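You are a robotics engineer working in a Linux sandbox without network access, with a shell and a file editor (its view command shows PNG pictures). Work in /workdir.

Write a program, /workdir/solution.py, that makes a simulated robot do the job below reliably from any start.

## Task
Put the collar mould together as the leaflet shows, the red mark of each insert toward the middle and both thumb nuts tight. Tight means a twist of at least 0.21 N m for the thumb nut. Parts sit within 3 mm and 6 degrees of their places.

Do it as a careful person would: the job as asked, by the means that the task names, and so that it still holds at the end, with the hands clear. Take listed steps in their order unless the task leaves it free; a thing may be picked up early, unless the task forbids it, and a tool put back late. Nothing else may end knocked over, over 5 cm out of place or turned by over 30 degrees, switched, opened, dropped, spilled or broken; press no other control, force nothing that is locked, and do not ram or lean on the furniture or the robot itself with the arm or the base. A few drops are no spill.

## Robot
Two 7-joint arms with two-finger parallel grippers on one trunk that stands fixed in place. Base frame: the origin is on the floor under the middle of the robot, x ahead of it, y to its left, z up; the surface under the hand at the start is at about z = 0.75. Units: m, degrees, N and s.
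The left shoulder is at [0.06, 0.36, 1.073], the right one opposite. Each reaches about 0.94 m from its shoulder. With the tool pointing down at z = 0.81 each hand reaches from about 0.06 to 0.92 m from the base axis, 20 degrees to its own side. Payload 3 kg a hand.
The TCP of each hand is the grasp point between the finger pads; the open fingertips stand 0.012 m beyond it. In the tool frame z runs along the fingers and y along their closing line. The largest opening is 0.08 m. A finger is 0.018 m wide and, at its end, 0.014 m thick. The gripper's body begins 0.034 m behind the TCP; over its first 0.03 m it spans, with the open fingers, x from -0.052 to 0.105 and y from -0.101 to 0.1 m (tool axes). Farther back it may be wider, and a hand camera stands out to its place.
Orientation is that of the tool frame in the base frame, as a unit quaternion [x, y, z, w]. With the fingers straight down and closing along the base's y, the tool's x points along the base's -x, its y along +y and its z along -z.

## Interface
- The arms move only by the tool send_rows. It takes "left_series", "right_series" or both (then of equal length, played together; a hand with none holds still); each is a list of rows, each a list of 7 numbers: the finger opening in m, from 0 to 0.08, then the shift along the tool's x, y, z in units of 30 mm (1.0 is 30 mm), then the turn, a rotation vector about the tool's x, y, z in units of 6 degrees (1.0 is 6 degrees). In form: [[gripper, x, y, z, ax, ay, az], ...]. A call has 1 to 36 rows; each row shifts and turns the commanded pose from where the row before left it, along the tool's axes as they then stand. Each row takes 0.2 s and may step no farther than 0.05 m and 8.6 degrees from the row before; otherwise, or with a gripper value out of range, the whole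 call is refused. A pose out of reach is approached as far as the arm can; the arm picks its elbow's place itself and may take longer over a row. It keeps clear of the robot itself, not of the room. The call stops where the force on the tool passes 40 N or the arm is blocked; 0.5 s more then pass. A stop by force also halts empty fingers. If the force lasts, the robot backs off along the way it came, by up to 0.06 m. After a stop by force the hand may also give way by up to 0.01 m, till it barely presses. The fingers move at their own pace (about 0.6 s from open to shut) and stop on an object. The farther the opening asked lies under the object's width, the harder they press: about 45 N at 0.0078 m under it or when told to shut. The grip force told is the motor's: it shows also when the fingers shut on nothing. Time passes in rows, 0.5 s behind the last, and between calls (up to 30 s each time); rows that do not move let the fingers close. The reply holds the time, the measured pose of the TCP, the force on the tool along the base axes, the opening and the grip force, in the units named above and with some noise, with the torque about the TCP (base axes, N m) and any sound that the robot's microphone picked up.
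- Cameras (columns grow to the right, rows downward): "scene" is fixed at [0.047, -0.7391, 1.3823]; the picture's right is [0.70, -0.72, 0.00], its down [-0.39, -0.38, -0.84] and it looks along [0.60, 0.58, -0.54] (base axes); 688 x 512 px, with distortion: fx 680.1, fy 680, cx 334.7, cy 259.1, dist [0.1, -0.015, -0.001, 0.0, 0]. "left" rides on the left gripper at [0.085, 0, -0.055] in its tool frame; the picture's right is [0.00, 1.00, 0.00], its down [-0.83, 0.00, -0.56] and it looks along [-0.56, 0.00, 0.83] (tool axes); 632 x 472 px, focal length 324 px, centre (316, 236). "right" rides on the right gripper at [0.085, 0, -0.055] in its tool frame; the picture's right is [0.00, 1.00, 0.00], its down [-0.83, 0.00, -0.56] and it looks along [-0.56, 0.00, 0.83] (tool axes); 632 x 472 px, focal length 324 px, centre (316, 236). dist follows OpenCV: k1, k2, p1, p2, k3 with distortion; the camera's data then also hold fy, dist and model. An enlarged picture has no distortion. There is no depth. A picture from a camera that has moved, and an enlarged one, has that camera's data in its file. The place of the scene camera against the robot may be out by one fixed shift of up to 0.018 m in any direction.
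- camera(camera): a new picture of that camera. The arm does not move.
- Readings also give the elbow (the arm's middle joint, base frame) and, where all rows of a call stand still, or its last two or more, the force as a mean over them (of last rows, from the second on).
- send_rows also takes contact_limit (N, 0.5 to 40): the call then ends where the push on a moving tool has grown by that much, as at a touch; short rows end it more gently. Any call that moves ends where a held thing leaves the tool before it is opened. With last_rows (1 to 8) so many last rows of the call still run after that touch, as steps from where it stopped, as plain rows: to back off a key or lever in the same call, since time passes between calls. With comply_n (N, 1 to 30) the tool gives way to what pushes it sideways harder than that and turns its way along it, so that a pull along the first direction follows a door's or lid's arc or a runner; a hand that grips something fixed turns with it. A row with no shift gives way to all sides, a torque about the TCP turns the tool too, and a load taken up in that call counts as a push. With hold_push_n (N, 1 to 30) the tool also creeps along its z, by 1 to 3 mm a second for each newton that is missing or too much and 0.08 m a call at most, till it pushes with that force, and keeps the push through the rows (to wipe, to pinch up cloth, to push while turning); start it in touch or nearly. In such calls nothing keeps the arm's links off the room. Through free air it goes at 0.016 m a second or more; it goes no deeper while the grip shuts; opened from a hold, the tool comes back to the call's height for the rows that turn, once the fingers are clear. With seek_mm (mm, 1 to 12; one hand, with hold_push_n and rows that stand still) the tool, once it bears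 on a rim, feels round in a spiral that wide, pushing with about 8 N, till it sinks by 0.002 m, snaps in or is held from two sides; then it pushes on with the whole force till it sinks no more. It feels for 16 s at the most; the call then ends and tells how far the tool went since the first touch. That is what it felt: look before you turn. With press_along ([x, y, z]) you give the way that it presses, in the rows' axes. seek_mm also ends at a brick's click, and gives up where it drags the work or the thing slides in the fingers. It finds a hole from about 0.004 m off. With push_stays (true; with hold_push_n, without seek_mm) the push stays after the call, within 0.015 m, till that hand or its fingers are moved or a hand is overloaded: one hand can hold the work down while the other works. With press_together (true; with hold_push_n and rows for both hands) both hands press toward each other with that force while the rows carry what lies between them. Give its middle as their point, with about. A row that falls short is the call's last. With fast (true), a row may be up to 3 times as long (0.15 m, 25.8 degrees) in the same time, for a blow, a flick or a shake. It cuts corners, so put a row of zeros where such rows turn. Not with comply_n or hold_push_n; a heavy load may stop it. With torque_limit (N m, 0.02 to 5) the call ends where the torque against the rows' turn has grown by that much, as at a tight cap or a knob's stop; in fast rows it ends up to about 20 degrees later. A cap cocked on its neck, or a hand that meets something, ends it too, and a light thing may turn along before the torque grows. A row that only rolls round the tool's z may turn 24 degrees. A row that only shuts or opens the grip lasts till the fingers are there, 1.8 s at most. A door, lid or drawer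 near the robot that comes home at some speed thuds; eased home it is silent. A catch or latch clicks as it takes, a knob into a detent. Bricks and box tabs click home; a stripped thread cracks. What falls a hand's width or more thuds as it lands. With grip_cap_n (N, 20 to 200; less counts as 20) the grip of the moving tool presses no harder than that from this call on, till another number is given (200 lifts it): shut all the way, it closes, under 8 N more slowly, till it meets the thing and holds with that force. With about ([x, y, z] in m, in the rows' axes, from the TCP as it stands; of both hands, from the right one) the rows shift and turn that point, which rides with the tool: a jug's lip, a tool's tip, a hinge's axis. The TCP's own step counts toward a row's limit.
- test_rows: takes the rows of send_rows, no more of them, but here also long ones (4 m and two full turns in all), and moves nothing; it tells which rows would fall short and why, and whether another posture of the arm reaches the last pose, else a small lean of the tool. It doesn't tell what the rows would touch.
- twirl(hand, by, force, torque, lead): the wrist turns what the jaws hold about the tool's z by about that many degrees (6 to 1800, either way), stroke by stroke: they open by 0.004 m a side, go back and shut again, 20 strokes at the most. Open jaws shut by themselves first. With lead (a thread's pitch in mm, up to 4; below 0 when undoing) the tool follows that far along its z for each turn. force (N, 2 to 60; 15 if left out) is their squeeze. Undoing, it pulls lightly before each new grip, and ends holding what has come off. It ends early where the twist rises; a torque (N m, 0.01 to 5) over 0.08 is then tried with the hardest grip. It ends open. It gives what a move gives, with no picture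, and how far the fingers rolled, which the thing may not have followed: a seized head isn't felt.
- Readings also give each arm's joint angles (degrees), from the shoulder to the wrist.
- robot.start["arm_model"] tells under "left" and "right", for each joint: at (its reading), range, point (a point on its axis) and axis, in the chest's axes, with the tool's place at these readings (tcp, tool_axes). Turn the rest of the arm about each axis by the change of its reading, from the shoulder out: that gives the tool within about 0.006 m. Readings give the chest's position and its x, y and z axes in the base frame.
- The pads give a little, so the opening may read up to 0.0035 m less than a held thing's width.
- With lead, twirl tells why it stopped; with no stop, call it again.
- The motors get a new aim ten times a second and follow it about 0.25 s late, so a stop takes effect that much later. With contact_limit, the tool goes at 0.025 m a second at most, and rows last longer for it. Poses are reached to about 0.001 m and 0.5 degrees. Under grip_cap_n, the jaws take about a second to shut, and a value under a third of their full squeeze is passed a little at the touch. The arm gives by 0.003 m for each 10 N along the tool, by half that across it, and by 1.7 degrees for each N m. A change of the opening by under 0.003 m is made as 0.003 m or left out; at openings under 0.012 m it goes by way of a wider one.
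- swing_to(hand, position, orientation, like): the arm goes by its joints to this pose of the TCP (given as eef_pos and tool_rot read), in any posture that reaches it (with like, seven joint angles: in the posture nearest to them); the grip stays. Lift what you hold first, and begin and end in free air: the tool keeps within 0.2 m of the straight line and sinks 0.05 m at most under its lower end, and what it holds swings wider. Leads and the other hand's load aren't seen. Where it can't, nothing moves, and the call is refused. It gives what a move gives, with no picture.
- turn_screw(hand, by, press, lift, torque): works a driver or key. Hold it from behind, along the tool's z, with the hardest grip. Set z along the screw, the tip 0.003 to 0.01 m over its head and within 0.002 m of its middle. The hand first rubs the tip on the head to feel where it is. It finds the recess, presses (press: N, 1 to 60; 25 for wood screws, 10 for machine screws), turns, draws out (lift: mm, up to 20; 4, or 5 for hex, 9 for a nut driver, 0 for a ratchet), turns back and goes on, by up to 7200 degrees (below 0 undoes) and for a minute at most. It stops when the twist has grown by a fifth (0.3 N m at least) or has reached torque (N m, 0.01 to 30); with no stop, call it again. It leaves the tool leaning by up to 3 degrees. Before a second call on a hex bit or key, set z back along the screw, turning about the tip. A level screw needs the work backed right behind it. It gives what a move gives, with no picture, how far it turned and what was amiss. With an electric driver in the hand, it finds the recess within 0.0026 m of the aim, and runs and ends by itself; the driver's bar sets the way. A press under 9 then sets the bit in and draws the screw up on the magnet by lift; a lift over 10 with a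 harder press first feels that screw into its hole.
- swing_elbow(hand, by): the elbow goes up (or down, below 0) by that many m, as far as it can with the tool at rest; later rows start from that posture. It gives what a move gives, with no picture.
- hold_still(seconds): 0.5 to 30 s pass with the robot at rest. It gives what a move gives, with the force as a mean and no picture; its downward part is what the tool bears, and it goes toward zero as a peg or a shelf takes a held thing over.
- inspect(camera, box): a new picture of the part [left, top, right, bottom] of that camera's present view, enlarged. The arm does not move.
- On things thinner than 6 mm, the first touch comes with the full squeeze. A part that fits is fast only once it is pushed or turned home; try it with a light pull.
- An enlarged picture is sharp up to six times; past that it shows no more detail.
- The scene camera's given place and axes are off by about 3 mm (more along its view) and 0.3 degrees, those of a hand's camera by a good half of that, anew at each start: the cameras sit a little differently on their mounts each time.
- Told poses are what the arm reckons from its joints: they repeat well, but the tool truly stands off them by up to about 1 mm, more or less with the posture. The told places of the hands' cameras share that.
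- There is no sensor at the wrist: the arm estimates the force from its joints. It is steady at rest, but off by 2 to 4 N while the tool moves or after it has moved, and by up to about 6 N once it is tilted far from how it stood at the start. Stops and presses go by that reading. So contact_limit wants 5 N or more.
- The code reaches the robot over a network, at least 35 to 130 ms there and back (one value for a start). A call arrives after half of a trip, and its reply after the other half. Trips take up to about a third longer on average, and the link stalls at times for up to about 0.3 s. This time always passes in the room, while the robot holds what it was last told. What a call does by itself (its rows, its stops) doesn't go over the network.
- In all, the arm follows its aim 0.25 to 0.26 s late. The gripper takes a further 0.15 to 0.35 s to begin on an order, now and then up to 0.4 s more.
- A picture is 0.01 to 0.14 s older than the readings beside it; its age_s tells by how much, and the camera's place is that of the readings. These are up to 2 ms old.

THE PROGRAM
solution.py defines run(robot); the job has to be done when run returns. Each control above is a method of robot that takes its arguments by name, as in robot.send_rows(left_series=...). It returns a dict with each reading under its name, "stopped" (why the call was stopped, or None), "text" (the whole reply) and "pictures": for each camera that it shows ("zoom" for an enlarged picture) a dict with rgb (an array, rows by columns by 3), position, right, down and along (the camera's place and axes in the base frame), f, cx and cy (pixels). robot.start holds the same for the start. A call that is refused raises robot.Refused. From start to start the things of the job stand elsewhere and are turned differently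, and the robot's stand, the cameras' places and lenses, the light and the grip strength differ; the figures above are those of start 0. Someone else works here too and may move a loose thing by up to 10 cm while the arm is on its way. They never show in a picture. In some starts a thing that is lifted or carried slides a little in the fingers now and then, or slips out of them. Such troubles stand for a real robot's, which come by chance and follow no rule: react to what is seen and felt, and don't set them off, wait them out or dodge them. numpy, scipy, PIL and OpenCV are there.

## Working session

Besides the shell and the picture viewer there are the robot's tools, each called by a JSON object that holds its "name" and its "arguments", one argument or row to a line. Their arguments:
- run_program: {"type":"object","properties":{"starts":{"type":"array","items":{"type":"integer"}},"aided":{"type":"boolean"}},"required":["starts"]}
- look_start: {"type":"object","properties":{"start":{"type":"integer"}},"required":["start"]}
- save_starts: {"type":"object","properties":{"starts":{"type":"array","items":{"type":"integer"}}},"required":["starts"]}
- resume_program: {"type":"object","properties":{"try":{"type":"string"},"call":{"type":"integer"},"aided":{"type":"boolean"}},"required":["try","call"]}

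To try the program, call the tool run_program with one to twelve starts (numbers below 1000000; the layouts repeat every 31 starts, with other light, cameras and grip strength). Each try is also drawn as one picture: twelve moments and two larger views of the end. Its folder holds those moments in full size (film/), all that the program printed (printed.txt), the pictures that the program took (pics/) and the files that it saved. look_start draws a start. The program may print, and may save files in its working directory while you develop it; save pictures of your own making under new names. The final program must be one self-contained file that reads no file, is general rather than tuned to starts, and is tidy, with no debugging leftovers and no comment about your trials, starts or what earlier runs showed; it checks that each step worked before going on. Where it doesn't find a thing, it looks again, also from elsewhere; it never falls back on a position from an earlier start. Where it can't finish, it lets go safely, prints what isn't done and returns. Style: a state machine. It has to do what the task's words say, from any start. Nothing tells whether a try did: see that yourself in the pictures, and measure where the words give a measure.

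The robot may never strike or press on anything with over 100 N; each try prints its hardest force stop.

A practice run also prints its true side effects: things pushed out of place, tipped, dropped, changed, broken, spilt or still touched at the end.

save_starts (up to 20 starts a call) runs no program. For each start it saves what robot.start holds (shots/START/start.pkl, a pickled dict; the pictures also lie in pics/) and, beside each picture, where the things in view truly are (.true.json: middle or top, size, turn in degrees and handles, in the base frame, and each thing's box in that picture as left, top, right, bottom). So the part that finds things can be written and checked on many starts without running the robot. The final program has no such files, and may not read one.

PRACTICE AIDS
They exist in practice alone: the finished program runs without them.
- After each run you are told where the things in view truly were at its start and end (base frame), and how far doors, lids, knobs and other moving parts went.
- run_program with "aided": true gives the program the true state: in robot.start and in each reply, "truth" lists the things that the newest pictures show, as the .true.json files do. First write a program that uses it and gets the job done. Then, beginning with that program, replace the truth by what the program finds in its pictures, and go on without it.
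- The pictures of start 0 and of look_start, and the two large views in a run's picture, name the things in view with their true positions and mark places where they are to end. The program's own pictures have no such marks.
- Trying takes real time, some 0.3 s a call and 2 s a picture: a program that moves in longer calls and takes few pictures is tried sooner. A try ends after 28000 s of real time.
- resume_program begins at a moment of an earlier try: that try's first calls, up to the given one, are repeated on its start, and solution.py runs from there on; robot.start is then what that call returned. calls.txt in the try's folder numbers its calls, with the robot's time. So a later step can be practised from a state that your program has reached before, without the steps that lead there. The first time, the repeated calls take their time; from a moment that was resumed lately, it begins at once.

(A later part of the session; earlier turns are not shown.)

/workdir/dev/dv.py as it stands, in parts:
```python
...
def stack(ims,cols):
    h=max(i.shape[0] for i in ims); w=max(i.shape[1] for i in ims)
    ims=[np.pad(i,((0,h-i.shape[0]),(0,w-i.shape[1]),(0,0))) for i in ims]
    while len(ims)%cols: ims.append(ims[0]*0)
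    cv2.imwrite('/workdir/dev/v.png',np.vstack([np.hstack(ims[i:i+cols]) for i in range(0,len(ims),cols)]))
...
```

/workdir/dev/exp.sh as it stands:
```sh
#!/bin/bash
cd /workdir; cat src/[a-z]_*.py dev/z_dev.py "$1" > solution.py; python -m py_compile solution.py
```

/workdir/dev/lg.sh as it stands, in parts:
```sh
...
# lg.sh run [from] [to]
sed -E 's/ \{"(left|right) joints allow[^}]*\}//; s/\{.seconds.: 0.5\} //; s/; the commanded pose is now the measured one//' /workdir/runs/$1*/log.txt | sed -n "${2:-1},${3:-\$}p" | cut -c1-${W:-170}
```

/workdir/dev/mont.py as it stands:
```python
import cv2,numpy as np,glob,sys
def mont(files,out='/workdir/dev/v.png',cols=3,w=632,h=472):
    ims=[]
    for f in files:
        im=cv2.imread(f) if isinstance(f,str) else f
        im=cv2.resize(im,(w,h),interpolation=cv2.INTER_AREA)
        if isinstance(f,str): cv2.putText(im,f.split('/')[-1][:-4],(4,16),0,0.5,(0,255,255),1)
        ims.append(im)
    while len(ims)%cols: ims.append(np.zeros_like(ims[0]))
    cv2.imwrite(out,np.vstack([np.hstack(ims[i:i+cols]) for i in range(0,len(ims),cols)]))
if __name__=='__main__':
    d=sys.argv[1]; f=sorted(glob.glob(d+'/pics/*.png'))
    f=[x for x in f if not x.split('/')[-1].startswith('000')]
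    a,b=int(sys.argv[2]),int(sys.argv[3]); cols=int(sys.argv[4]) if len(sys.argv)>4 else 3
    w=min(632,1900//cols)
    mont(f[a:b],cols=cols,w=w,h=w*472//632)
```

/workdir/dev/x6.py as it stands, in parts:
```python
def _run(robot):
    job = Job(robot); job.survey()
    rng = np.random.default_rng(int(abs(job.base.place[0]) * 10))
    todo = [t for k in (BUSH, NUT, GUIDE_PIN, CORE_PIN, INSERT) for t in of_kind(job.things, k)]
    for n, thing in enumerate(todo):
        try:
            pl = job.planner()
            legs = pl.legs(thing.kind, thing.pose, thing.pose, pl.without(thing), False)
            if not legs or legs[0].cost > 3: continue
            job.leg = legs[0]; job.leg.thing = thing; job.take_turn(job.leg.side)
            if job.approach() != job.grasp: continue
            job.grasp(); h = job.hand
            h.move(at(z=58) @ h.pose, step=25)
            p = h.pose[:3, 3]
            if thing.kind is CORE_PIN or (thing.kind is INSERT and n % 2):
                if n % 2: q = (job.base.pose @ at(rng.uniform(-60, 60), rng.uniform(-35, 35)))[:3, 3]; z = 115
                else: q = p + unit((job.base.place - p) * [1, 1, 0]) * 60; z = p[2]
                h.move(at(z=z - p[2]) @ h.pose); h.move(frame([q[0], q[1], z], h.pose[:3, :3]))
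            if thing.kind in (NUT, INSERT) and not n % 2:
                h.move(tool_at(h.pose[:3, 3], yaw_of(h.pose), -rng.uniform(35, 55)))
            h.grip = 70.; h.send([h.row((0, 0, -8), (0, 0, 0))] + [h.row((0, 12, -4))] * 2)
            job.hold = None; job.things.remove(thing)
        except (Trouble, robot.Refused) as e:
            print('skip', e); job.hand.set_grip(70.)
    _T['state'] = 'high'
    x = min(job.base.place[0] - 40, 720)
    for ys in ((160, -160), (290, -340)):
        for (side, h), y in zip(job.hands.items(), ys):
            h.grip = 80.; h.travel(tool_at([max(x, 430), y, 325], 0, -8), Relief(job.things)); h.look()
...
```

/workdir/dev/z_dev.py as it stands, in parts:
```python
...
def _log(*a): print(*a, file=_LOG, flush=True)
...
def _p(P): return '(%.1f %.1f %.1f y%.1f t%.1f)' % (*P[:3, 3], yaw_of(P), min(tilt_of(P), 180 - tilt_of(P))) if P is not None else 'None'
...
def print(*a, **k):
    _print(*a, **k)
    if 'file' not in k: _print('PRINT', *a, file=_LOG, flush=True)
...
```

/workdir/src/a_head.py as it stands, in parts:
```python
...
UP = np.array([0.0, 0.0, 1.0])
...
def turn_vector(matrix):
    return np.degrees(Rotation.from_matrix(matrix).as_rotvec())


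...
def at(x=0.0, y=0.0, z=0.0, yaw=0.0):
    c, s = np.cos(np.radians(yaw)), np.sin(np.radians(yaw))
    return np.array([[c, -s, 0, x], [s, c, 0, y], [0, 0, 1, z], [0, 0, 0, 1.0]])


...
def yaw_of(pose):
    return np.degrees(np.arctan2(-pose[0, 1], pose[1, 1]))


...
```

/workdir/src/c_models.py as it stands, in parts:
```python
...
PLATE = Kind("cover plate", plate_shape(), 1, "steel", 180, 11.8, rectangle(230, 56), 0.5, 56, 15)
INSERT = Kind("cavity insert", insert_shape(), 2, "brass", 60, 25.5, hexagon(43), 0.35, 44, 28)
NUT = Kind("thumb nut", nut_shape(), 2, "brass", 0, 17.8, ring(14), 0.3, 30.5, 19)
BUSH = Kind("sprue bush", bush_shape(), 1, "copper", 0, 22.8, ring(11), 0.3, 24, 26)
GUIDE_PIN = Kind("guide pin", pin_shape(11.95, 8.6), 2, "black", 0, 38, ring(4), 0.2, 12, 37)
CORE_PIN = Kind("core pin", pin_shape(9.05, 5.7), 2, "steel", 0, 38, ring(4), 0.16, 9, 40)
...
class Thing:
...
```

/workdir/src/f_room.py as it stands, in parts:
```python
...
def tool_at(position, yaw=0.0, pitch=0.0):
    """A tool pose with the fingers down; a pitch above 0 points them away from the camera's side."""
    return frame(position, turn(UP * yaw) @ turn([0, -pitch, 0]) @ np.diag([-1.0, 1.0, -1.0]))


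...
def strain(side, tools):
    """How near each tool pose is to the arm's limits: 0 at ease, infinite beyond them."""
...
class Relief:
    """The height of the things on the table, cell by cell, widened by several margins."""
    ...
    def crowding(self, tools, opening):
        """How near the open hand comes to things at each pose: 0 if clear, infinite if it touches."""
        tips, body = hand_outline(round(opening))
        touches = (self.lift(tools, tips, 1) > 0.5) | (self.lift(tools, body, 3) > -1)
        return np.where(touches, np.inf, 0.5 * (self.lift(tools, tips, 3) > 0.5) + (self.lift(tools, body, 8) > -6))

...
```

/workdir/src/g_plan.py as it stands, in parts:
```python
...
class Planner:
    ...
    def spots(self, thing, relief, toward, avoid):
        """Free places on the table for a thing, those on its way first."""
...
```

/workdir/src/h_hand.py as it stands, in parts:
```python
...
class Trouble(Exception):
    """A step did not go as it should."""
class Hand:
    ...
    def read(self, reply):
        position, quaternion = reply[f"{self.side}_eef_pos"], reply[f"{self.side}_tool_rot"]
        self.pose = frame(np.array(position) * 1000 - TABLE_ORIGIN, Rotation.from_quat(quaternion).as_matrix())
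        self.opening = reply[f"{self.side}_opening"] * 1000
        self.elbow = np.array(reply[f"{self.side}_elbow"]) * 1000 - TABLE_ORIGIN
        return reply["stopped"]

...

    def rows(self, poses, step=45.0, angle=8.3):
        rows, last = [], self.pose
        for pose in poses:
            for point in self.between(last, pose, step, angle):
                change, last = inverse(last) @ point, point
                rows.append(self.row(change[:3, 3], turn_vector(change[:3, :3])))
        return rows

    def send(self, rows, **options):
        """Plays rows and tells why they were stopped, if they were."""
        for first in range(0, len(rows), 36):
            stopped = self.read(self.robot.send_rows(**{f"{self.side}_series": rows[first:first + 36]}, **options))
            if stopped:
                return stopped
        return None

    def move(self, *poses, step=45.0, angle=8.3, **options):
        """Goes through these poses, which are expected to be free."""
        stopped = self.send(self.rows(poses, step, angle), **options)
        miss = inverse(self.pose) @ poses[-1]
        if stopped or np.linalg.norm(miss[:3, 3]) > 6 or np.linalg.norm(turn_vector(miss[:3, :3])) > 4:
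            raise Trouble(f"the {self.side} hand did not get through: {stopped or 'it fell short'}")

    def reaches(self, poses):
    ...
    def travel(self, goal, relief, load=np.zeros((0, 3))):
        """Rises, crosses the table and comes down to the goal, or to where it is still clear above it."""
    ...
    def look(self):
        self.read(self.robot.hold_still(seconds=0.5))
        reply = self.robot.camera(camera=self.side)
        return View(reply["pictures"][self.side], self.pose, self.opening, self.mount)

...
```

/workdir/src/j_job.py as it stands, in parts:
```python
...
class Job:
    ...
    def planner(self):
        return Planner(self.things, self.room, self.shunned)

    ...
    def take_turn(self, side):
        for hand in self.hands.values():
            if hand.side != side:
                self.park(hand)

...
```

```bash
cd /workdir && grep -B5 -A3 "PRINT skip.*fell" runs/026_start5/log.txt | sed -E 's/\{"(left|right) joints allow[^}]*\}//' | cut -c1-260; tail -16 runs/026_start5/log.txt | head -5| cut -c1-260; grep TRUTH runs/026_start3/log.txt runs/026_start12/log.txt runs/026_start14/log.txt | grep -v "'tilt': 0," | cut -c12-200; grep -h "o[0-9.]* g[1-9][0-9]" runs/026_start*/log.txt | grep -o " g[0-9]*" | sort | uniq -c
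```

```text
  #36 47.7 r send_3  (744.6 -317.8 35.6 y45.2 t0.3) o42.7 g0 F[0 0 2] T-0.08 el[ 347 -364  479]  
  #37 49.0 r send_4 {'contact_limit': 9} (744.3 -318.6 19.1 y45.2 t0.3) o42.7 g0 F[0 0 3] T0.03 el[ 352 -364  470]  
  #38 50.5 r send_1  (744.2 -319.0 18.9 y44.7 t0.5) o30.4 g36 F[-1  0  2] T-0.08 el[ 352 -365  470]  
  #39 51.7 r send_3  (743.8 -318.2 76.4 y44.7 t0.5) o30.4 g36 F[-1  1  0] T-0.15 el[ 333 -366  502]  
  #40 53.7 r send_7  (742.6 -318.4 77.0 y44.9 t41.3) o30.4 g36 F[2 0 1] T-0.20 el[ 380 -298  315]  
PRINT skip the right hand did not get through: it fell short
  #41 54.9 r send_1  (742.5 -318.6 76.8 y44.9 t41.3) o70.3 g0 F[2 0 1] T-0.25 el[ 380 -298  315]  
APPROACH t=55 call 41
  #42 57.2 r send_7  (559.6 -354.6 82.0 y44.6 t0.2) o24.1 g0 F[0 1 0] T-0.11 el[ 232 -375  600]  
--
  #101 120.7 l send_4  (801.7 238.2 42.9 y-75.2 t10.3) o59.8 g0 F[ 0  2 -1] T0.07 el[367 344 432]  
  #102 122.1 l send_4 {'contact_limit': 9} (802.0 238.3 28.2 y-75.7 t9.7) o59.8 g0 F[ 1  1 -1] T-0.11 el[371 342 422]  
  #103 124.0 l send_1  (802.0 238.6 27.5 y-75.7 t9.7) o43.7 g36 F[0 1 0] T-0.10 el[371 342 421]  
  #104 125.1 l send_3  (801.0 238.6 85.6 y-75.7 t9.7) o43.7 g36 F[ 0  2 -6] T-0.06 el[358 345 456]  
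  #105 127.1 l send_8  (800.9 238.1 85.4 y-75.8 t33.2) o43.7 g36 F[ 0  0 -2] T-0.01 el[372 264 302]  
PRINT skip the left hand did not get through: it fell short
  #106 128.3 l send_1  (801.1 238.9 85.6 y-75.6 t33.2) o70.0 g0 F[ 0 -1 -1] T0.04 el[372 265 302]  
  #107 130.1 l send_7  (799.6 239.2 194.0 y-75.6 t33.2) o79.8 g0 F[-1  0 -1] T0.01 el[370 262 354]  
Traceback (most recent call last):
Traceback (most recent call last):
  File "solution.py", line 1559, in run
    try: _run(_Spy(robot))
art3/log.txt:TRUTH {'name': 'guide pin', 'centre': [0.768, -0.438, 0.756], 'size': [0.012, 0.012, 0.041], 'yaw': 48.0, 'tilt': 90, 'foot_top_z': [0.748, 0.765]}
art3/log.txt:TRUTH {'name': 'cavity insert', 'centre': [0.631, 0.232, 0.763], 'size': [0.051, 0.044, 0.026], 'yaw': -175.0, 'tilt': 180, 'foot_top_z': [0.75, 0.776]}
art3/log.txt:TRUTH {'name': 'core pin', 'centre': [0.59, -0.044, 0.755], 'size': [0.009, 0.009, 0.041], 'yaw': 26.0, 'tilt': 90, 'foot_top_z': [0.748, 0.761]}
art3/log.txt:TRUTH {'name': 'guide pin', 'centre': [0.82, -0.36, 0.756], 'size': [0.012, 0.012, 0.041], 'yaw': 53.0, 'tilt': 90, 'foot_top_z': [0.748, 0.764]}
art3/log.txt:TRUTH {'name': 'thumb nut', 'centre': [0.603, -0.241, 0.763], 'size': [0.031, 0.031, 0.018], 'yaw': -25.0, 'tilt': 48, 'foot_top_z': [0.744, 0.782]}
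art3/log.txt:TRUTH {'name': 'thumb nut', 'centre': [0.538, -0.357, 0.766], 'size': [0.031, 0.031, 0.018], 'yaw': 1.0, 'tilt': 90, 'foot_top_z': [0.744, 0.787]}
art12/log.txt:TRUTH {'name': 'cavity insert', 'centre': [0.655, 0.342, 0.763], 'size': [0.051, 0.044, 0.026], 'yaw': -44.0, 'tilt': 180, 'foot_top_z': [0.75, 0.776]}
art12/log.txt:TRUTH {'name': 'core pin', 'centre': [0.678, 0.162, 0.78], 'size': [0.009, 0.009, 0.041], 'yaw': -152.0, 'tilt': 54, 'foot_top_z': [0.763, 0.798]}
art12/log.txt:TRUTH {'name': 'guide pin', 'centre': [0.502, -0.132, 0.756], 'size': [0.012, 0.012, 0.041], 'yaw': 83.0, 'tilt': 90, 'foot_top_z': [0.749, 0.763]}
art12/log.txt:TRUTH {'name': 'cavity insert', 'centre': [0.696, 0.163, 0.788], 'size': [0.051, 0.044, 0.026], 'yaw': 76.0, 'tilt': 90, 'foot_top_z': [0.755, 0.821]}
art12/log.txt:TRUTH {'name': 'core pin', 'centre': [0.687, 0.018, 0.755], 'size': [0.009, 0.009, 0.041], 'yaw': -55.0, 'tilt': 90, 'foot_top_z': [0.749, 0.761]}
art12/log.txt:TRUTH {'name': 'guide pin', 'centre': [0.538, 0.048, 0.756], 'size': [0.012, 0.012, 0.041], 'yaw': -87.0, 'tilt': 90, 'foot_top_z': [0.75, 0.762]}
art12/log.txt:TRUTH {'name': 'thumb nut', 'centre': [0.59, -0.269, 0.763], 'size': [0.031, 0.031, 0.018], 'yaw': -133.0, 'tilt': 48, 'foot_top_z': [0.74, 0.785]}
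art14/log.txt:TRUTH {'name': 'cavity insert', 'centre': [0.685, -0.054, 0.793], 'size': [0.051, 0.044, 0.026], 'yaw': -32.0, 'tilt': 11, 'foot_top_z': [0.775, 0.812]}
art14/log.txt:TRUTH {'name': 'core pin', 'centre': [0.638, -0.121, 0.755], 'size': [0.009, 0.009, 0.041], 'yaw': -135.0, 'tilt': 90, 'foot_top_z': [0.749, 0.76]}
art14/log.txt:TRUTH {'name': 'guide pin', 'centre': [0.769, -0.329, 0.756], 'size': [0.012, 0.012, 0.041], 'yaw': 50.0, 'tilt': 90, 'foot_top_z': [0.748, 0.765]}
art14/log.txt:TRUTH {'name': 'guide pin', 'centre': [0.797, -0.293, 0.756], 'size': [0.012, 0.012, 0.041], 'yaw': -156.0, 'tilt': 90, 'foot_top_z': [0.748, 0.764]}
art14/log.txt:TRUTH {'name': 'thumb nut', 'centre': [0.818, -0.405, 0.759], 'size': [0.031, 0.031, 0.018], 'yaw': 56.0, 'tilt': 180, 'foot_top_z': [0.75, 0.768]}
      1  g16
      1  g23
     24  g24
      5  g30
     18  g31
      5  g32
      1  g35
     25  g36
      2  g44
     19  g45
      1  g46
```

```bash
cd /workdir/dev && cat > t30.py <<'EOF'
from dv import *
ims=[]
for s in (3,12,14):
    S=pickle.load(open(f'/workdir/runs/026_start{s}/sh.pkl','rb'))
    C=[x for x in S if x[0]=='close']
    for x in C[1::2]:
        ims.append(cv2.resize(np.asarray(x[1]['rgb'])[:,:,::-1],(316,236),interpolation=cv2.INTER_AREA))
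print(len(ims)); stack(ims,5)
EOF
python t30.py
```

```text
26
```

View /workdir/dev/v.png

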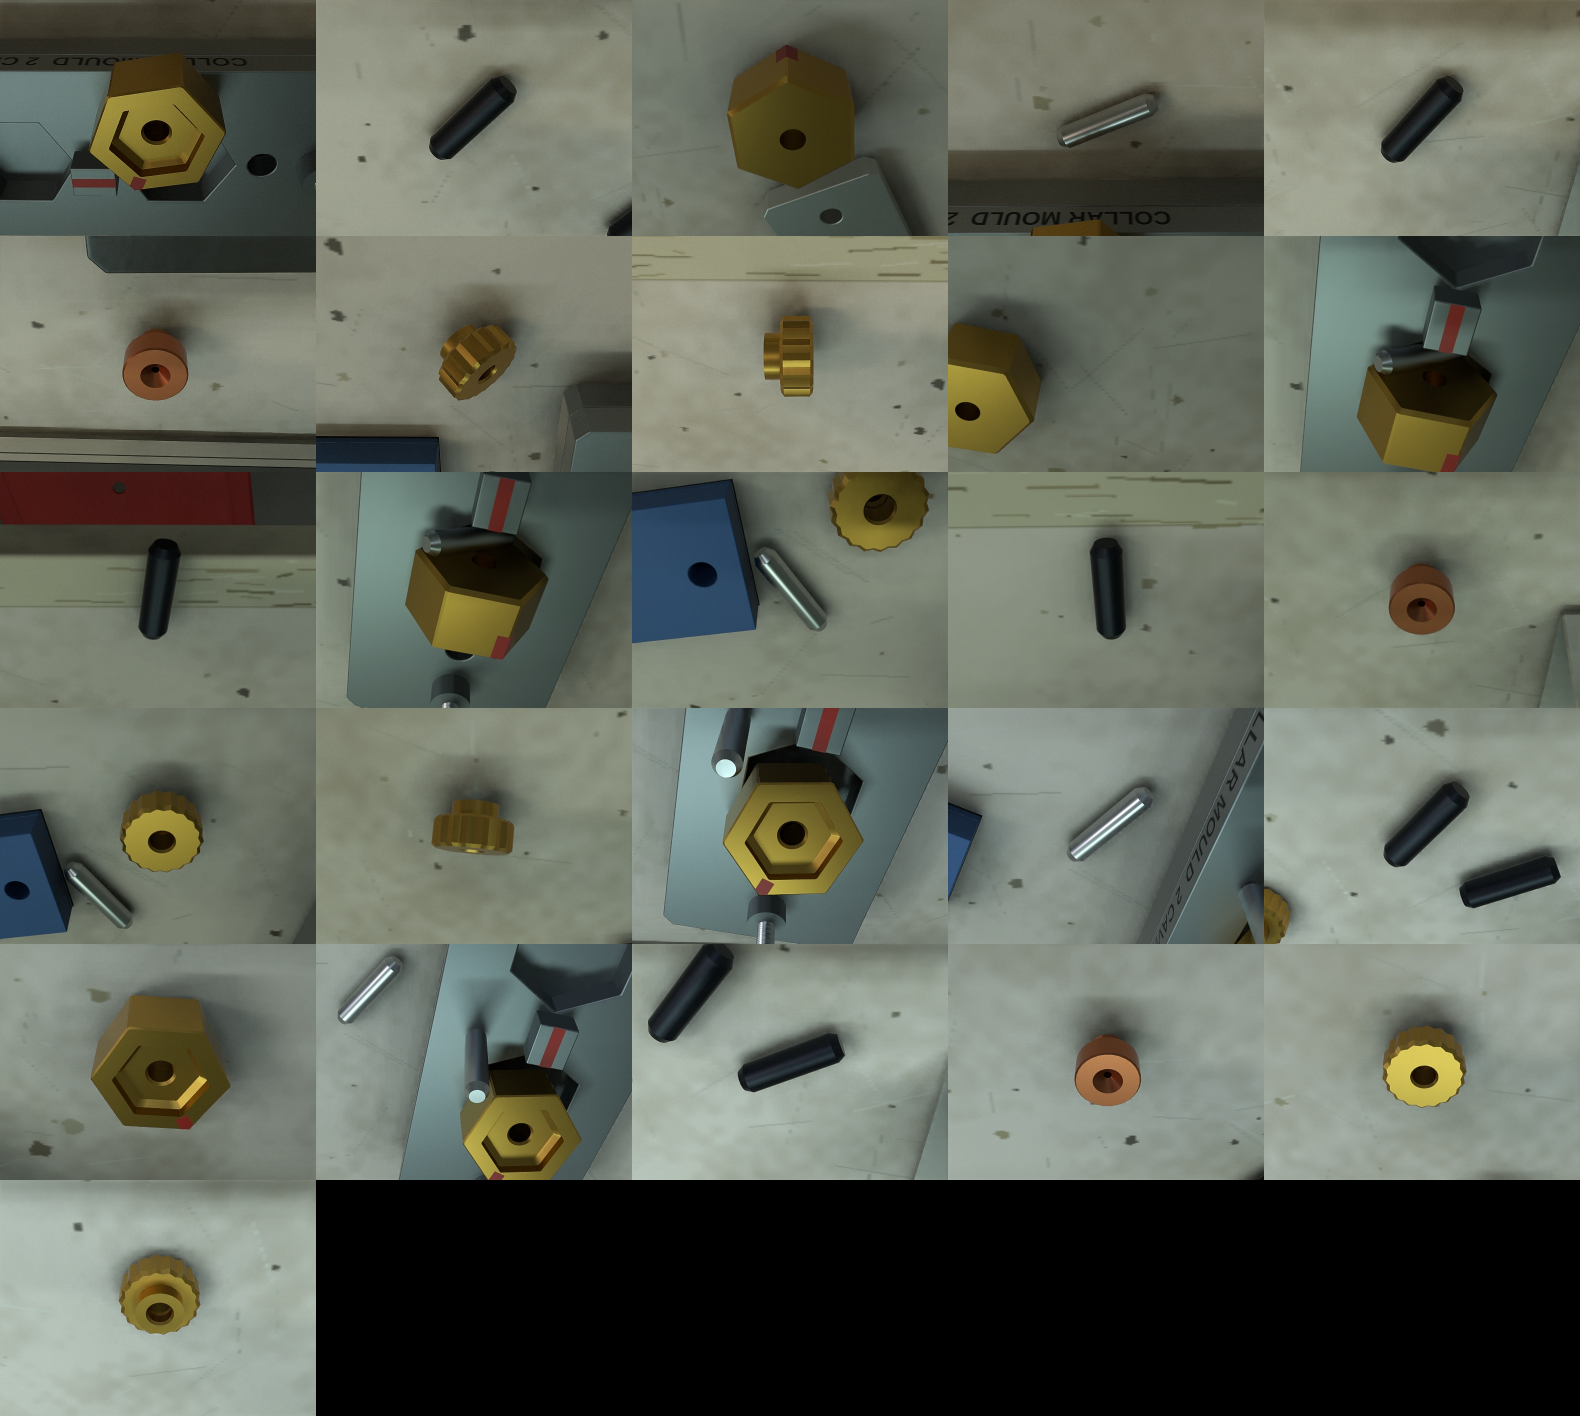

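```bash
cd /workdir && python - <<'EOF'
import re
p='src/h_hand.py'; s=open(p).read()
s=s.replace('''    def rows(self, poses, step=45.0, angle=8.3):
        rows, last = [], self.pose
''','''    def rows(self, poses, step=45.0, angle=8.3, start=None):
        rows, last = [], self.pose if start is None else start
''')
s=s.replace('''        if stopped or np.linalg.norm(miss[:3, 3]) > 6 or np.linalg.norm(turn_vector(miss[:3, :3])) > 4:
            raise Trouble(f"the {self.side} hand did not get through: {stopped or 'it fell short'}")
''','''        if stopped:
            raise Trouble(f"the {self.side} hand did not get through: {stopped}")
        if np.linalg.norm(miss[:3, 3]) > 6 or np.linalg.norm(turn_vector(miss[:3, :3])) > 4:
            self.ease(poses[-1])
            raise Trouble(f"the {self.side} hand fell short")

    def ease(self, commanded):
        """Takes the commanded pose back to where the hand really is."""
        self.send(self.rows([self.pose], start=commanded))
''')
open(p,'w').write(s)
s=open('dev/x6.py').read()
s=s.replace('''    todo = [''','''    h = job.hands['right']; pl = job.planner()
    probe = Thing(PLATE, at(520, -250), PLATE.shape)
    spot = pl.spots(Thing(INSERT, at(520, -250), INSERT.shape), Relief(job.things), np.array([520, -250, 0.]), None)
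    for q in (0, 20, -30, -50, -60):
        best = None
        for sp in spot[::8][:40]:
            tools = np.array([tool_at(sp[:3, 3] + UP * 15, y, q) for y in range(0, 360, 15)])
            c = strain('right', tools) + Relief(job.things).crowding(tools, 24)
            if best is None or c.min() < best[0]: best = c.min(), tools[c.argmin()]
        _log('TOUCH', q, best[0], _p(best[1]))
        if not np.isfinite(best[0]): continue
        try:
            job.take_turn('right'); h.grip = 24.; h.travel(at(z=40) @ best[1], Relief(job.things)); h.move(at(z=6) @ best[1], step=12)
            h.send(h.rows([at(z=-10) @ best[1]], 1.5), contact_limit=7); h.look()
            h.move(at(z=40) @ best[1], step=12)
        except Trouble as e: print(e)
    todo = [''')
s=s.replace("for k in (BUSH, NUT, GUIDE_PIN, CORE_PIN, INSERT)","for k in (BUSH, NUT, CORE_PIN)")
a=s.index("            if thing.kind is CORE_PIN or"); b=s.index("            h.grip = 70.;")
s=s[:a]+'''            if thing.kind is not CORE_PIN:
                h.move(at(z=50) @ h.pose); h.move(tool_at(h.pose[:3, 3] - UP * 35, yaw_of(h.pose), rng.uniform(30, 60)))
            else: h.move(at(*rng.uniform(-3, 3, 2)) @ tool_at(h.pose[:3, 3], yaw_of(h.pose), rng.uniform(0, 8)))
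'''+s[b:]
open('dev/x7.py','w').write(s)
EOF
dev/exp.sh dev/x7.py
```

```text
(no output)
```

{"name": "run_program", "arguments": {
  "starts": [2,9,20,27],
  "aided": true
}}

```text
start 2: the program ran to its end; ended at 156 s after 122 calls; force stops 0; side effects: none; picture: runs/027_start2/film.png
truly, at the start (base frame, m): mould base middle [0.694, -0.025, 0.785], turned -82.0 degrees; cavity insert middle [0.557, 0.062, 0.763], turned -110.0 degrees; core pin middle [0.741, -0.191, 0.774], turned -91.0 degrees; guide pin middle [0.671, -0.332, 0.77], turned 153.0 degrees; cavity insert middle [0.845, 0.257, 0.763], turned 34.0 degrees; core pin middle [0.74, -0.23, 0.774], turned -91.0 degrees; guide pin middle [0.537, 0.002, 0.77], turned -120.0 degrees; cover plate middle [0.583, 0.24, 0.756], turned -97.0 degrees; sprue bush middle [0.559, -0.164, 0.761], turned 164.0 degrees; thumb nut middle [0.61, -0.337, 0.759], turned -155.0 degrees; thumb nut middle [0.66, -0.43, 0.759], turned -117.0 degrees; pin block middle [0.739, -0.275, 0.758], turned -91.0 degrees; leaflet middle [0.897, -0.053, 0.883], turned -91.0 degrees
truly, at the end (base frame, m): mould base middle [0.694, -0.025, 0.785], turned -82.0 degrees; cavity insert middle [0.557, 0.062, 0.763], turned -110.0 degrees; core pin middle [0.747, -0.204, 0.771], turned -153.0 degrees; guide pin middle [0.671, -0.332, 0.77], turned 153.0 degrees; cavity insert middle [0.845, 0.257, 0.763], turned 34.0 degrees; core pin middle [0.723, -0.242, 0.772], turned -20.0 degrees; guide pin middle [0.537, 0.002, 0.77], turned -120.0 degrees; cover plate middle [0.583, 0.24, 0.756], turned -97.0 degrees; sprue bush middle [0.573, -0.004, 0.761], turned 61.0 degrees; thumb nut middle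 [0.617, -0.413, 0.759], turned -136.0 degrees; thumb nut middle [0.66, -0.43, 0.759], turned -117.0 degrees; pin block middle [0.739, -0.276, 0.758], turned -91.0 degrees
skip the thumb nut is not where it was
skip the right hand did not get through: stopped in row 4 (right hand): the force on the tool changed by as much as was asked; the commanded pose now lies on the row's line, as far along as the tool got
t=156

start 9: the program ran to its end; ended at 192 s after 145 calls; force stops 0; side effects: none; picture: runs/027_start9/film.png
truly, at the start (base frame, m): mould base middle [0.708, 0.093, 0.785], turned -70.0 degrees; cavity insert middle [0.68, 0.306, 0.763], turned -6.0 degrees; core pin middle [0.68, -0.068, 0.774], turned -94.0 degrees; guide pin middle [0.751, -0.223, 0.77], turned 77.0 degrees; cavity insert middle [0.708, 0.436, 0.763], turned -87.0 degrees; core pin middle [0.677, -0.107, 0.774], turned -94.0 degrees; guide pin middle [0.535, -0.065, 0.77], turned -148.0 degrees; cover plate middle [0.555, 0.402, 0.756], turned -90.0 degrees; sprue bush middle [0.777, -0.181, 0.761], turned 133.0 degrees; thumb nut middle [0.572, 0.162, 0.759], turned 100.0 degrees; thumb nut middle [0.589, -0.106, 0.759], turned 5.0 degrees; pin block middle [0.674, -0.152, 0.758], turned -94.0 degrees
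truly, at the end (base frame, m): mould base middle [0.708, 0.093, 0.785], turned -70.0 degrees; cavity insert middle [0.68, 0.306, 0.763], turned -6.0 degrees; core pin middle [0.673, -0.009, 0.755], turned -6.0 degrees; guide pin middle [0.752, -0.3, 0.756], turned 150.0 degrees; cavity insert middle [0.708, 0.436, 0.763], turned -87.0 degrees; core pin middle [0.677, -0.123, 0.772], turned 137.0 degrees; guide pin middle [0.535, -0.065, 0.77], turned -148.0 degrees; cover plate middle [0.555, 0.402, 0.756], turned -90.0 degrees; sprue bush middle [0.735, -0.215, 0.762], turned -32.0 degrees; thumb nut middle [0.583, 0.224, 0.759], turned -109.0 degrees; thumb nut middle [0.596, -0.119, 0.759], turned 6.0 degrees; pin block middle [0.674, -0.152, 0.758], turned -94.0 degrees; leaflet middle [0.909, 0.12, 0.883], turned -90.0 degrees
t=192

start 20: the program ran to its end; ended at 162 s after 136 calls; force stops 0; side effects: none; picture: runs/027_start20/film.png
truly, at the start (base frame, m): mould base middle [0.632, -0.051, 0.785], turned -99.0 degrees; cavity insert middle [0.52, -0.055, 0.763], turned 20.0 degrees; core pin middle [0.542, -0.253, 0.774], turned -87.0 degrees; guide pin middle [0.608, -0.267, 0.77], turned 156.0 degrees; cavity insert middle [0.732, 0.237, 0.763], turned -33.0 degrees; core pin middle [0.544, -0.292, 0.774], turned -87.0 degrees; guide pin middle [0.525, -0.176, 0.77], turned -51.0 degrees; cover plate middle [0.561, 0.215, 0.756], turned -122.0 degrees; sprue bush middle [0.661, -0.466, 0.761], turned -97.0 degrees; thumb nut middle [0.475, -0.132, 0.759], turned -39.0 degrees; thumb nut middle [0.478, -0.38, 0.759], turned -172.0 degrees; pin block middle [0.546, -0.337, 0.758], turned -87.0 degrees; leaflet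 middle [0.83, -0.041, 0.883], turned -84.0 degrees
truly, at the end (base frame, m): mould base middle [0.632, -0.051, 0.785], turned -99.0 degrees; cavity insert middle [0.521, -0.054, 0.763], turned 18.0 degrees; core pin middle [0.542, -0.253, 0.774], turned -86.0 degrees; guide pin middle [0.608, -0.267, 0.77], turned 156.0 degrees; cavity insert middle [0.732, 0.237, 0.763], turned -33.0 degrees; core pin middle [0.535, -0.308, 0.771], turned -27.0 degrees; guide pin middle [0.525, -0.176, 0.77], turned -51.0 degrees; cover plate middle [0.561, 0.215, 0.756], turned -122.0 degrees; sprue bush middle [0.59, -0.505, 0.761], turned -98.0 degrees; thumb nut middle [0.495, -0.084, 0.759], turned 13.0 degrees; thumb nut middle [0.479, -0.378, 0.759], turned -172.0 degrees; pin block middle [0.546, -0.337, 0.758], turned -87.0 degrees
t=162

start 27: the program ran to its end; ended at 166 s after 127 calls; force stops 1, the hardest at 40 N; side effects: none; picture: runs/027_start27/film.png
truly, at the start (base frame, m): mould base middle [0.651, 0.109, 0.785], turned 163.0 degrees; cavity insert middle [0.745, 0.26, 0.763], turned 87.0 degrees; core pin middle [0.716, -0.02, 0.774], turned -77.0 degrees; guide pin middle [0.643, -0.179, 0.77], turned 134.0 degrees; cavity insert middle [0.763, 0.369, 0.763], turned -51.0 degrees; core pin middle [0.725, -0.058, 0.774], turned -77.0 degrees; guide pin middle [0.647, -0.005, 0.77], turned -64.0 degrees; cover plate middle [0.571, 0.324, 0.756], turned 87.0 degrees; sprue bush middle [0.529, -0.035, 0.761], turned 69.0 degrees; thumb nut middle [0.574, -0.118, 0.759], turned -102.0 degrees; thumb nut middle [0.803, -0.254, 0.759], turned -46.0 degrees; pin block middle [0.735, -0.102, 0.758], turned -77.0 degrees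; leaflet middle [0.909, 0.12, 0.883], turned -90.0 degrees
truly, at the end (base frame, m): mould base middle [0.651, 0.109, 0.785], turned 163.0 degrees; cavity insert middle [0.745, 0.26, 0.763], turned 87.0 degrees; core pin middle [0.682, -0.003, 0.754], turned -101.0 degrees; guide pin middle [0.643, -0.179, 0.77], turned 134.0 degrees; cavity insert middle [0.763, 0.369, 0.763], turned -51.0 degrees; core pin middle [0.725, -0.059, 0.774], turned -75.0 degrees; guide pin middle [0.647, -0.005, 0.77], turned -64.0 degrees; cover plate middle [0.571, 0.324, 0.756], turned 87.0 degrees; sprue bush middle [0.512, -0.103, 0.761], turned -94.0 degrees; thumb nut middle [0.575, -0.216, 0.759], turned 106.0 degrees; thumb nut middle [0.821, -0.216, 0.763], turned 45.0 degrees; pin block middle [0.735, -0.103, 0.758], turned -77.0 degrees; leaflet middle [0.909, 0.12, 0.883], turned -90.0 degrees
the right hand did not get through: stopped in row 3 (right hand): the force on the tool passed its limit at 40 N (the readings are from after the stop); the commanded pose is now the measured one
skip the right hand did not get through: stopped in row 3 (right hand): the held thing left the tool; the commanded pose is now the measured one
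t=166
```

```bash
cd /workdir && for s in 2 9 20 27; do echo == $s; grep -E "^TOUCH|contact_limit': 7|passed its limit" runs/027_start$s/log.txt | sed -E 's/\{"(left|right) joints allow[^}]*\}//; s/\{.contact_limit.: 7\}//; s/\(right hand\): the force on the tool//' | cut -c1-125 | grep -v TOUCH; done;  grep -h TRUTH runs/027_start*/log.txt | grep -v "'tilt': 0," | sed -E "s/'size[^]]*\], //; s/, 'foot.*//" | cut -c16-120; grep -B4 "passed its limit" runs/027_start27/log.txt | head -5 | cut -c1-130
cd dev; sed -i 's/for s in (3,12,14)/for s in (2,9,20,27)/; s/026_start/027_start/; s/(316,236)/(252,188)/; s/stack(ims,5)/stack(ims,6)/' t30.py; python t30.py
```

```text
== 2
  #17 35.2 r send_11  (637.8 -204.4 11.8 y59.7 t0.0) o24.6 g0 F[-1  1 -1] T0.08 el[ 318 -322  520] stopped in row 10  changed
  #24 44.4 r send_11  (562.6 -224.2 14.4 y60.0 t20.1) o24.6 g0 F[-2  1 -2] T0.05 el[ 298 -384  545] stopped in row 8  changed
  #30 52.8 r send_11  (562.6 -223.8 15.0 y60.1 t30.0) o24.6 g0 F[-2 -1 -1] T0.02 el[ 290 -243  523] stopped in row 7  changed
  #36 60.4 r send_11  (562.5 -264.8 14.8 y60.1 t50.1) o24.6 g0 F[-4 -2 -1] T-0.02 el[ 311 -223  482] stopped in row 7  change
  #43 68.3 r send_12  (562.7 -284.6 21.9 y75.1 t59.2) o24.6 g0 F[-4 -1  0] T0.09 el[ 301 -209  483] stopped in row 3  changed
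== 9
  #16 32.6 r send_12  (618.2 -32.5 12.6 y74.8 t0.2) o24.1 g0 F[0 0 0] T-0.14 el[ 317 -249  492] stopped in row 10  changed by
  #23 41.9 r send_11  (587.5 -212.4 14.7 y59.9 t19.7) o24.1 g0 F[0 1 1] T0.01 el[ 305 -367  539] stopped in row 6  changed by
  #29 50.2 r send_11  (587.9 -212.1 15.4 y60.3 t30.0) o24.1 g0 F[-1 -1 -1] T-0.01 el[ 299 -236  508] stopped in row 7  change
  #37 60.5 r send_11  (558.6 -12.8 15.1 y105.2 t49.9) o24.1 g0 F[ 0 -2  0] T-0.06 el[ 257 -131  447] stopped in row 8  change
  #43 67.4 r send_12  (557.6 8.9 21.9 y120.3 t59.3) o24.1 g0 F[ 1 -3  1] T0.07 el[ 236 -113  444] stopped in row 3  changed b
== 20
  #17 32.9 r send_11  (610.9 -214.9 12.2 y60.0 t0.1) o23.5 g0 F[ 1 -1 -3] T-0.02 el[ 307 -326  534] stopped in row 9  changed
  #26 43.4 r send_11  (685.2 -335.2 14.5 y45.1 t19.7) o23.5 g0 F[-2  0 -4] T-0.06 el[ 324 -394  512] stopped in row 8  change
  #32 51.6 r send_11  (685.8 -334.9 15.1 y45.1 t30.2) o23.5 g0 F[-1  0 -1] T-0.07 el[ 353 -286  448] stopped in row 7  change
  #39 61.3 r send_11  (624.8 -315.3 14.5 y-15.2 t50.2) o23.8 g0 F[-1 -1 -2] T-0.07 el[ 376 -331  400] stopped in row 7  chang
  #47 69.8 r send_12  (640.5 -314.3 21.8 y-45.3 t59.3) o23.5 g0 F[ 2  2 -6] T0.17 el[ 378 -377  396] stopped in row 3  change
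== 27
  #16 29.9 r send_11  (548.9 -228.5 12.7 y60.1 t0.0) o24.0 g0 F[2 0 0] T-0.20 el[ 282 -324  560] stopped in row 9  changed by
  #23 38.8 r send_12  (549.2 -228.2 14.7 y59.8 t20.0) o23.8 g0 F[0 0 2] T-0.07 el[ 294 -383  550] stopped in row 8  changed b
  #29 46.9 r send_11  (549.5 -228.7 15.7 y60.0 t29.9) o24.0 g0 F[1 1 3] T-0.07 el[ 280 -236  530] stopped in row 6  changed b
  #35 55.7 r send_11  (580.0 -207.3 15.2 y119.8 t50.2) o24.0 g0 F[1 1 2] T-0.11 el[ 255 -188  521] stopped in row 8  changed 
  #40 62.0 r send_3  (549.1 -188.5 22.9 y165.1 t59.9) o24.0 g0 F[0 3 2] T-0.10 el[ 224 -184  544] stopped in row 3  passed it
PRINT the right hand did not get through: stopped in row 3  passed its limit at 40 N (the readings are from after the stop); 
'core pin', 'centre': [0.747, -0.204, 0.771], 'yaw': -153.0, 'tilt': 90
'core pin', 'centre': [0.723, -0.242, 0.772], 'yaw': -20.0, 'tilt': 90
'sprue bush', 'centre': [0.573, -0.004, 0.761], 'yaw': 61.0, 'tilt': 180
'core pin', 'centre': [0.535, -0.308, 0.771], 'yaw': -27.0, 'tilt': 90
'thumb nut', 'centre': [0.495, -0.084, 0.759], 'yaw': 13.0, 'tilt': 180
'core pin', 'centre': [0.682, -0.003, 0.754], 'yaw': -101.0, 'tilt': 90
'sprue bush', 'centre': [0.512, -0.103, 0.761], 'yaw': -94.0, 'tilt': 180
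'thumb nut', 'centre': [0.575, -0.216, 0.759], 'yaw': 106.0, 'tilt': 180
'thumb nut', 'centre': [0.821, -0.216, 0.763], 'yaw': 45.0, 'tilt': 48
'core pin', 'centre': [0.673, -0.009, 0.755], 'yaw': -6.0, 'tilt': 90
'guide pin', 'centre': [0.752, -0.3, 0.756], 'yaw': 150.0, 'tilt': 90
'core pin', 'centre': [0.677, -0.123, 0.772], 'yaw': 137.0, 'tilt': 90
'sprue bush', 'centre': [0.735, -0.215, 0.762], 'yaw': -32.0, 'tilt': 90
'thumb nut', 'centre': [0.583, 0.224, 0.759], 'yaw': -109.0, 'tilt': 180
  #36 56.7 r hold_0 {'seconds': 0.5} (580.1 -207.4 15.2 y119.9 t50.2) o24.0 g0 F[0 1 2] T-0.10 el[ 255 -188  521]  
  #38 58.1 r send_4  (578.6 -208.7 54.5 y119.9 t50.0) o24.0 g0 F[0 4 2] T-0.05 el[ 240 -205  547]  
TOUCH -60 0.10061028831643165 (549.2 -187.8 15.0 y165.0 t60.0)
  #39 60.6 r send_7  (549.4 -186.9 55.5 y165.4 t59.8) o24.0 g0 F[-2  1  2] T-0.10 el[ 211 -205  568]  
  #40 62.0 r send_3  (549.1 -188.5 22.9 y165.1 t59.9) o24.0 g0 F[0 3 2] T-0.10 el[ 224 -184  544] stopped in row 3 (right hand): t
19
```

View /workdir/dev/v.png

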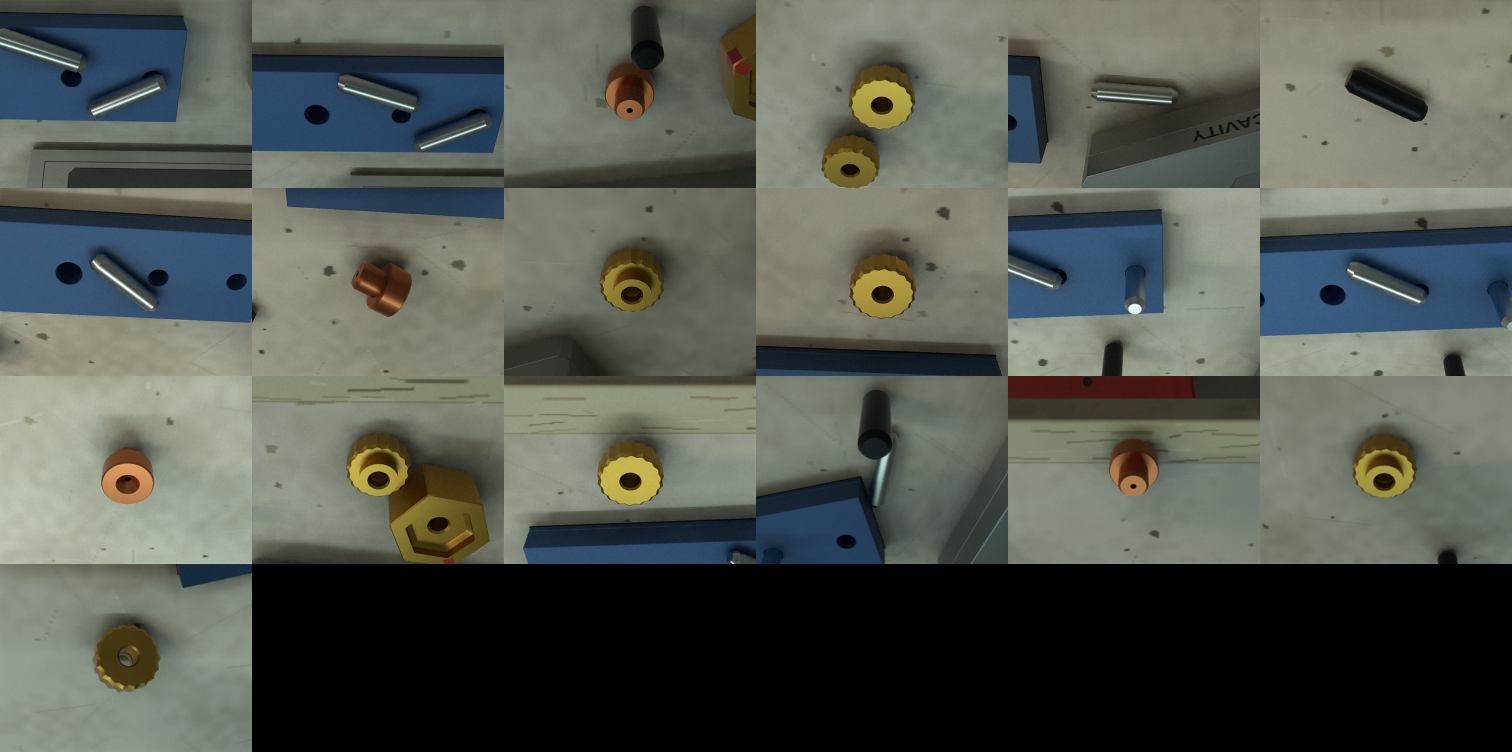

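```bash
cd /workdir && python - <<'EOF'
import pickle,numpy as np
r=pickle.load(open('shots/8/start.pkl','rb'))
m=r['arm_model']['right']
print(m if not isinstance(m,dict) else {k:v for k,v in m.items()})
EOF
ls dev runs/027_start20/film; grep -n "def " dev/ik.py dev/kin.py 2>/dev/null
```

```text
{'at': [10.4, -8.41, 5.23, 139.7, 1.01, 48.68, 15.04], 'range': [[-164.0, 164.0], [-99.0, 99.0], [-164.0, 164.0], [6.0, 174.0], [-164.0, 164.0], [-33.0, 179.0], [-209.0, 119.0]], 'point': [[0.06, -0.36, 0.0], [0.06, -0.36, 0.0], [0.0145, -0.3683, 0.3126], [0.0931, -0.3463, 0.3246], [0.4241, -0.2567, 0.133], [0.4241, -0.2567, 0.133], [0.5091, -0.2341, 0.026]], 'axis': [[0.0, 0.0, 1.0], [-0.1804, 0.9836, 0.0], [-0.1439, -0.0264, 0.9892], [-0.2685, 0.9632, -0.0133], [0.7258, 0.1931, -0.6602], [-0.2572, 0.9664, -0.0001], [0.0, -0.0001, -1.0]], 'slides': [False, False, False, False, False, False, False], 'tcp': [0.5091, -0.2341, -0.074], 'tool_axes': [[-1.0, 0.0024, 0.0], [0.0024, 1.0, -0.0001], [0.0, -0.0001, -1.0]]}
dev:
dv.py
e1.py
e2.py
e3.py
e4.py
e5.py
e6.py
e7.py
exp.sh
g1.py
geo.py
lg.sh
lib0.py
lib1.py
mont.py
o1.txt
o2.txt
plot.py
sheet.py
sheet_left0.png
sheet_left1.png
sheet_left2.png
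sheet_left3.png
sheet_right0.png
sheet_right1.png
sheet_right2.png
sheet_right3.png
sheet_scene0.png
sheet_scene1.png
sheet_scene2.png
sheet_scene3.png
sv.pkl
t1.py
t10.py
t11.py
t12.py
t13.py
t14.py
t15.py
t2.py
t20.py
t21.py
t3.py
t30.py
t4.py
t5.py
t6.py
t7.py
t8.py
t9.py
table.pkl
top.py
truth.py
v.png
v1.png
v2.png
v3.png
x1.py
x2.py
x3.py
x4.py
x5.py
x6.py
x7.py
z_dev.py

runs/027_start20/film:
00_0s.png
01_11s.png
02_37s.png
03_49s.png
04_59s.png
05_71s.png
06_88s.png
07_101s.png
08_114s.png
09_126s.png
10_151s.png
11_162s.png
```

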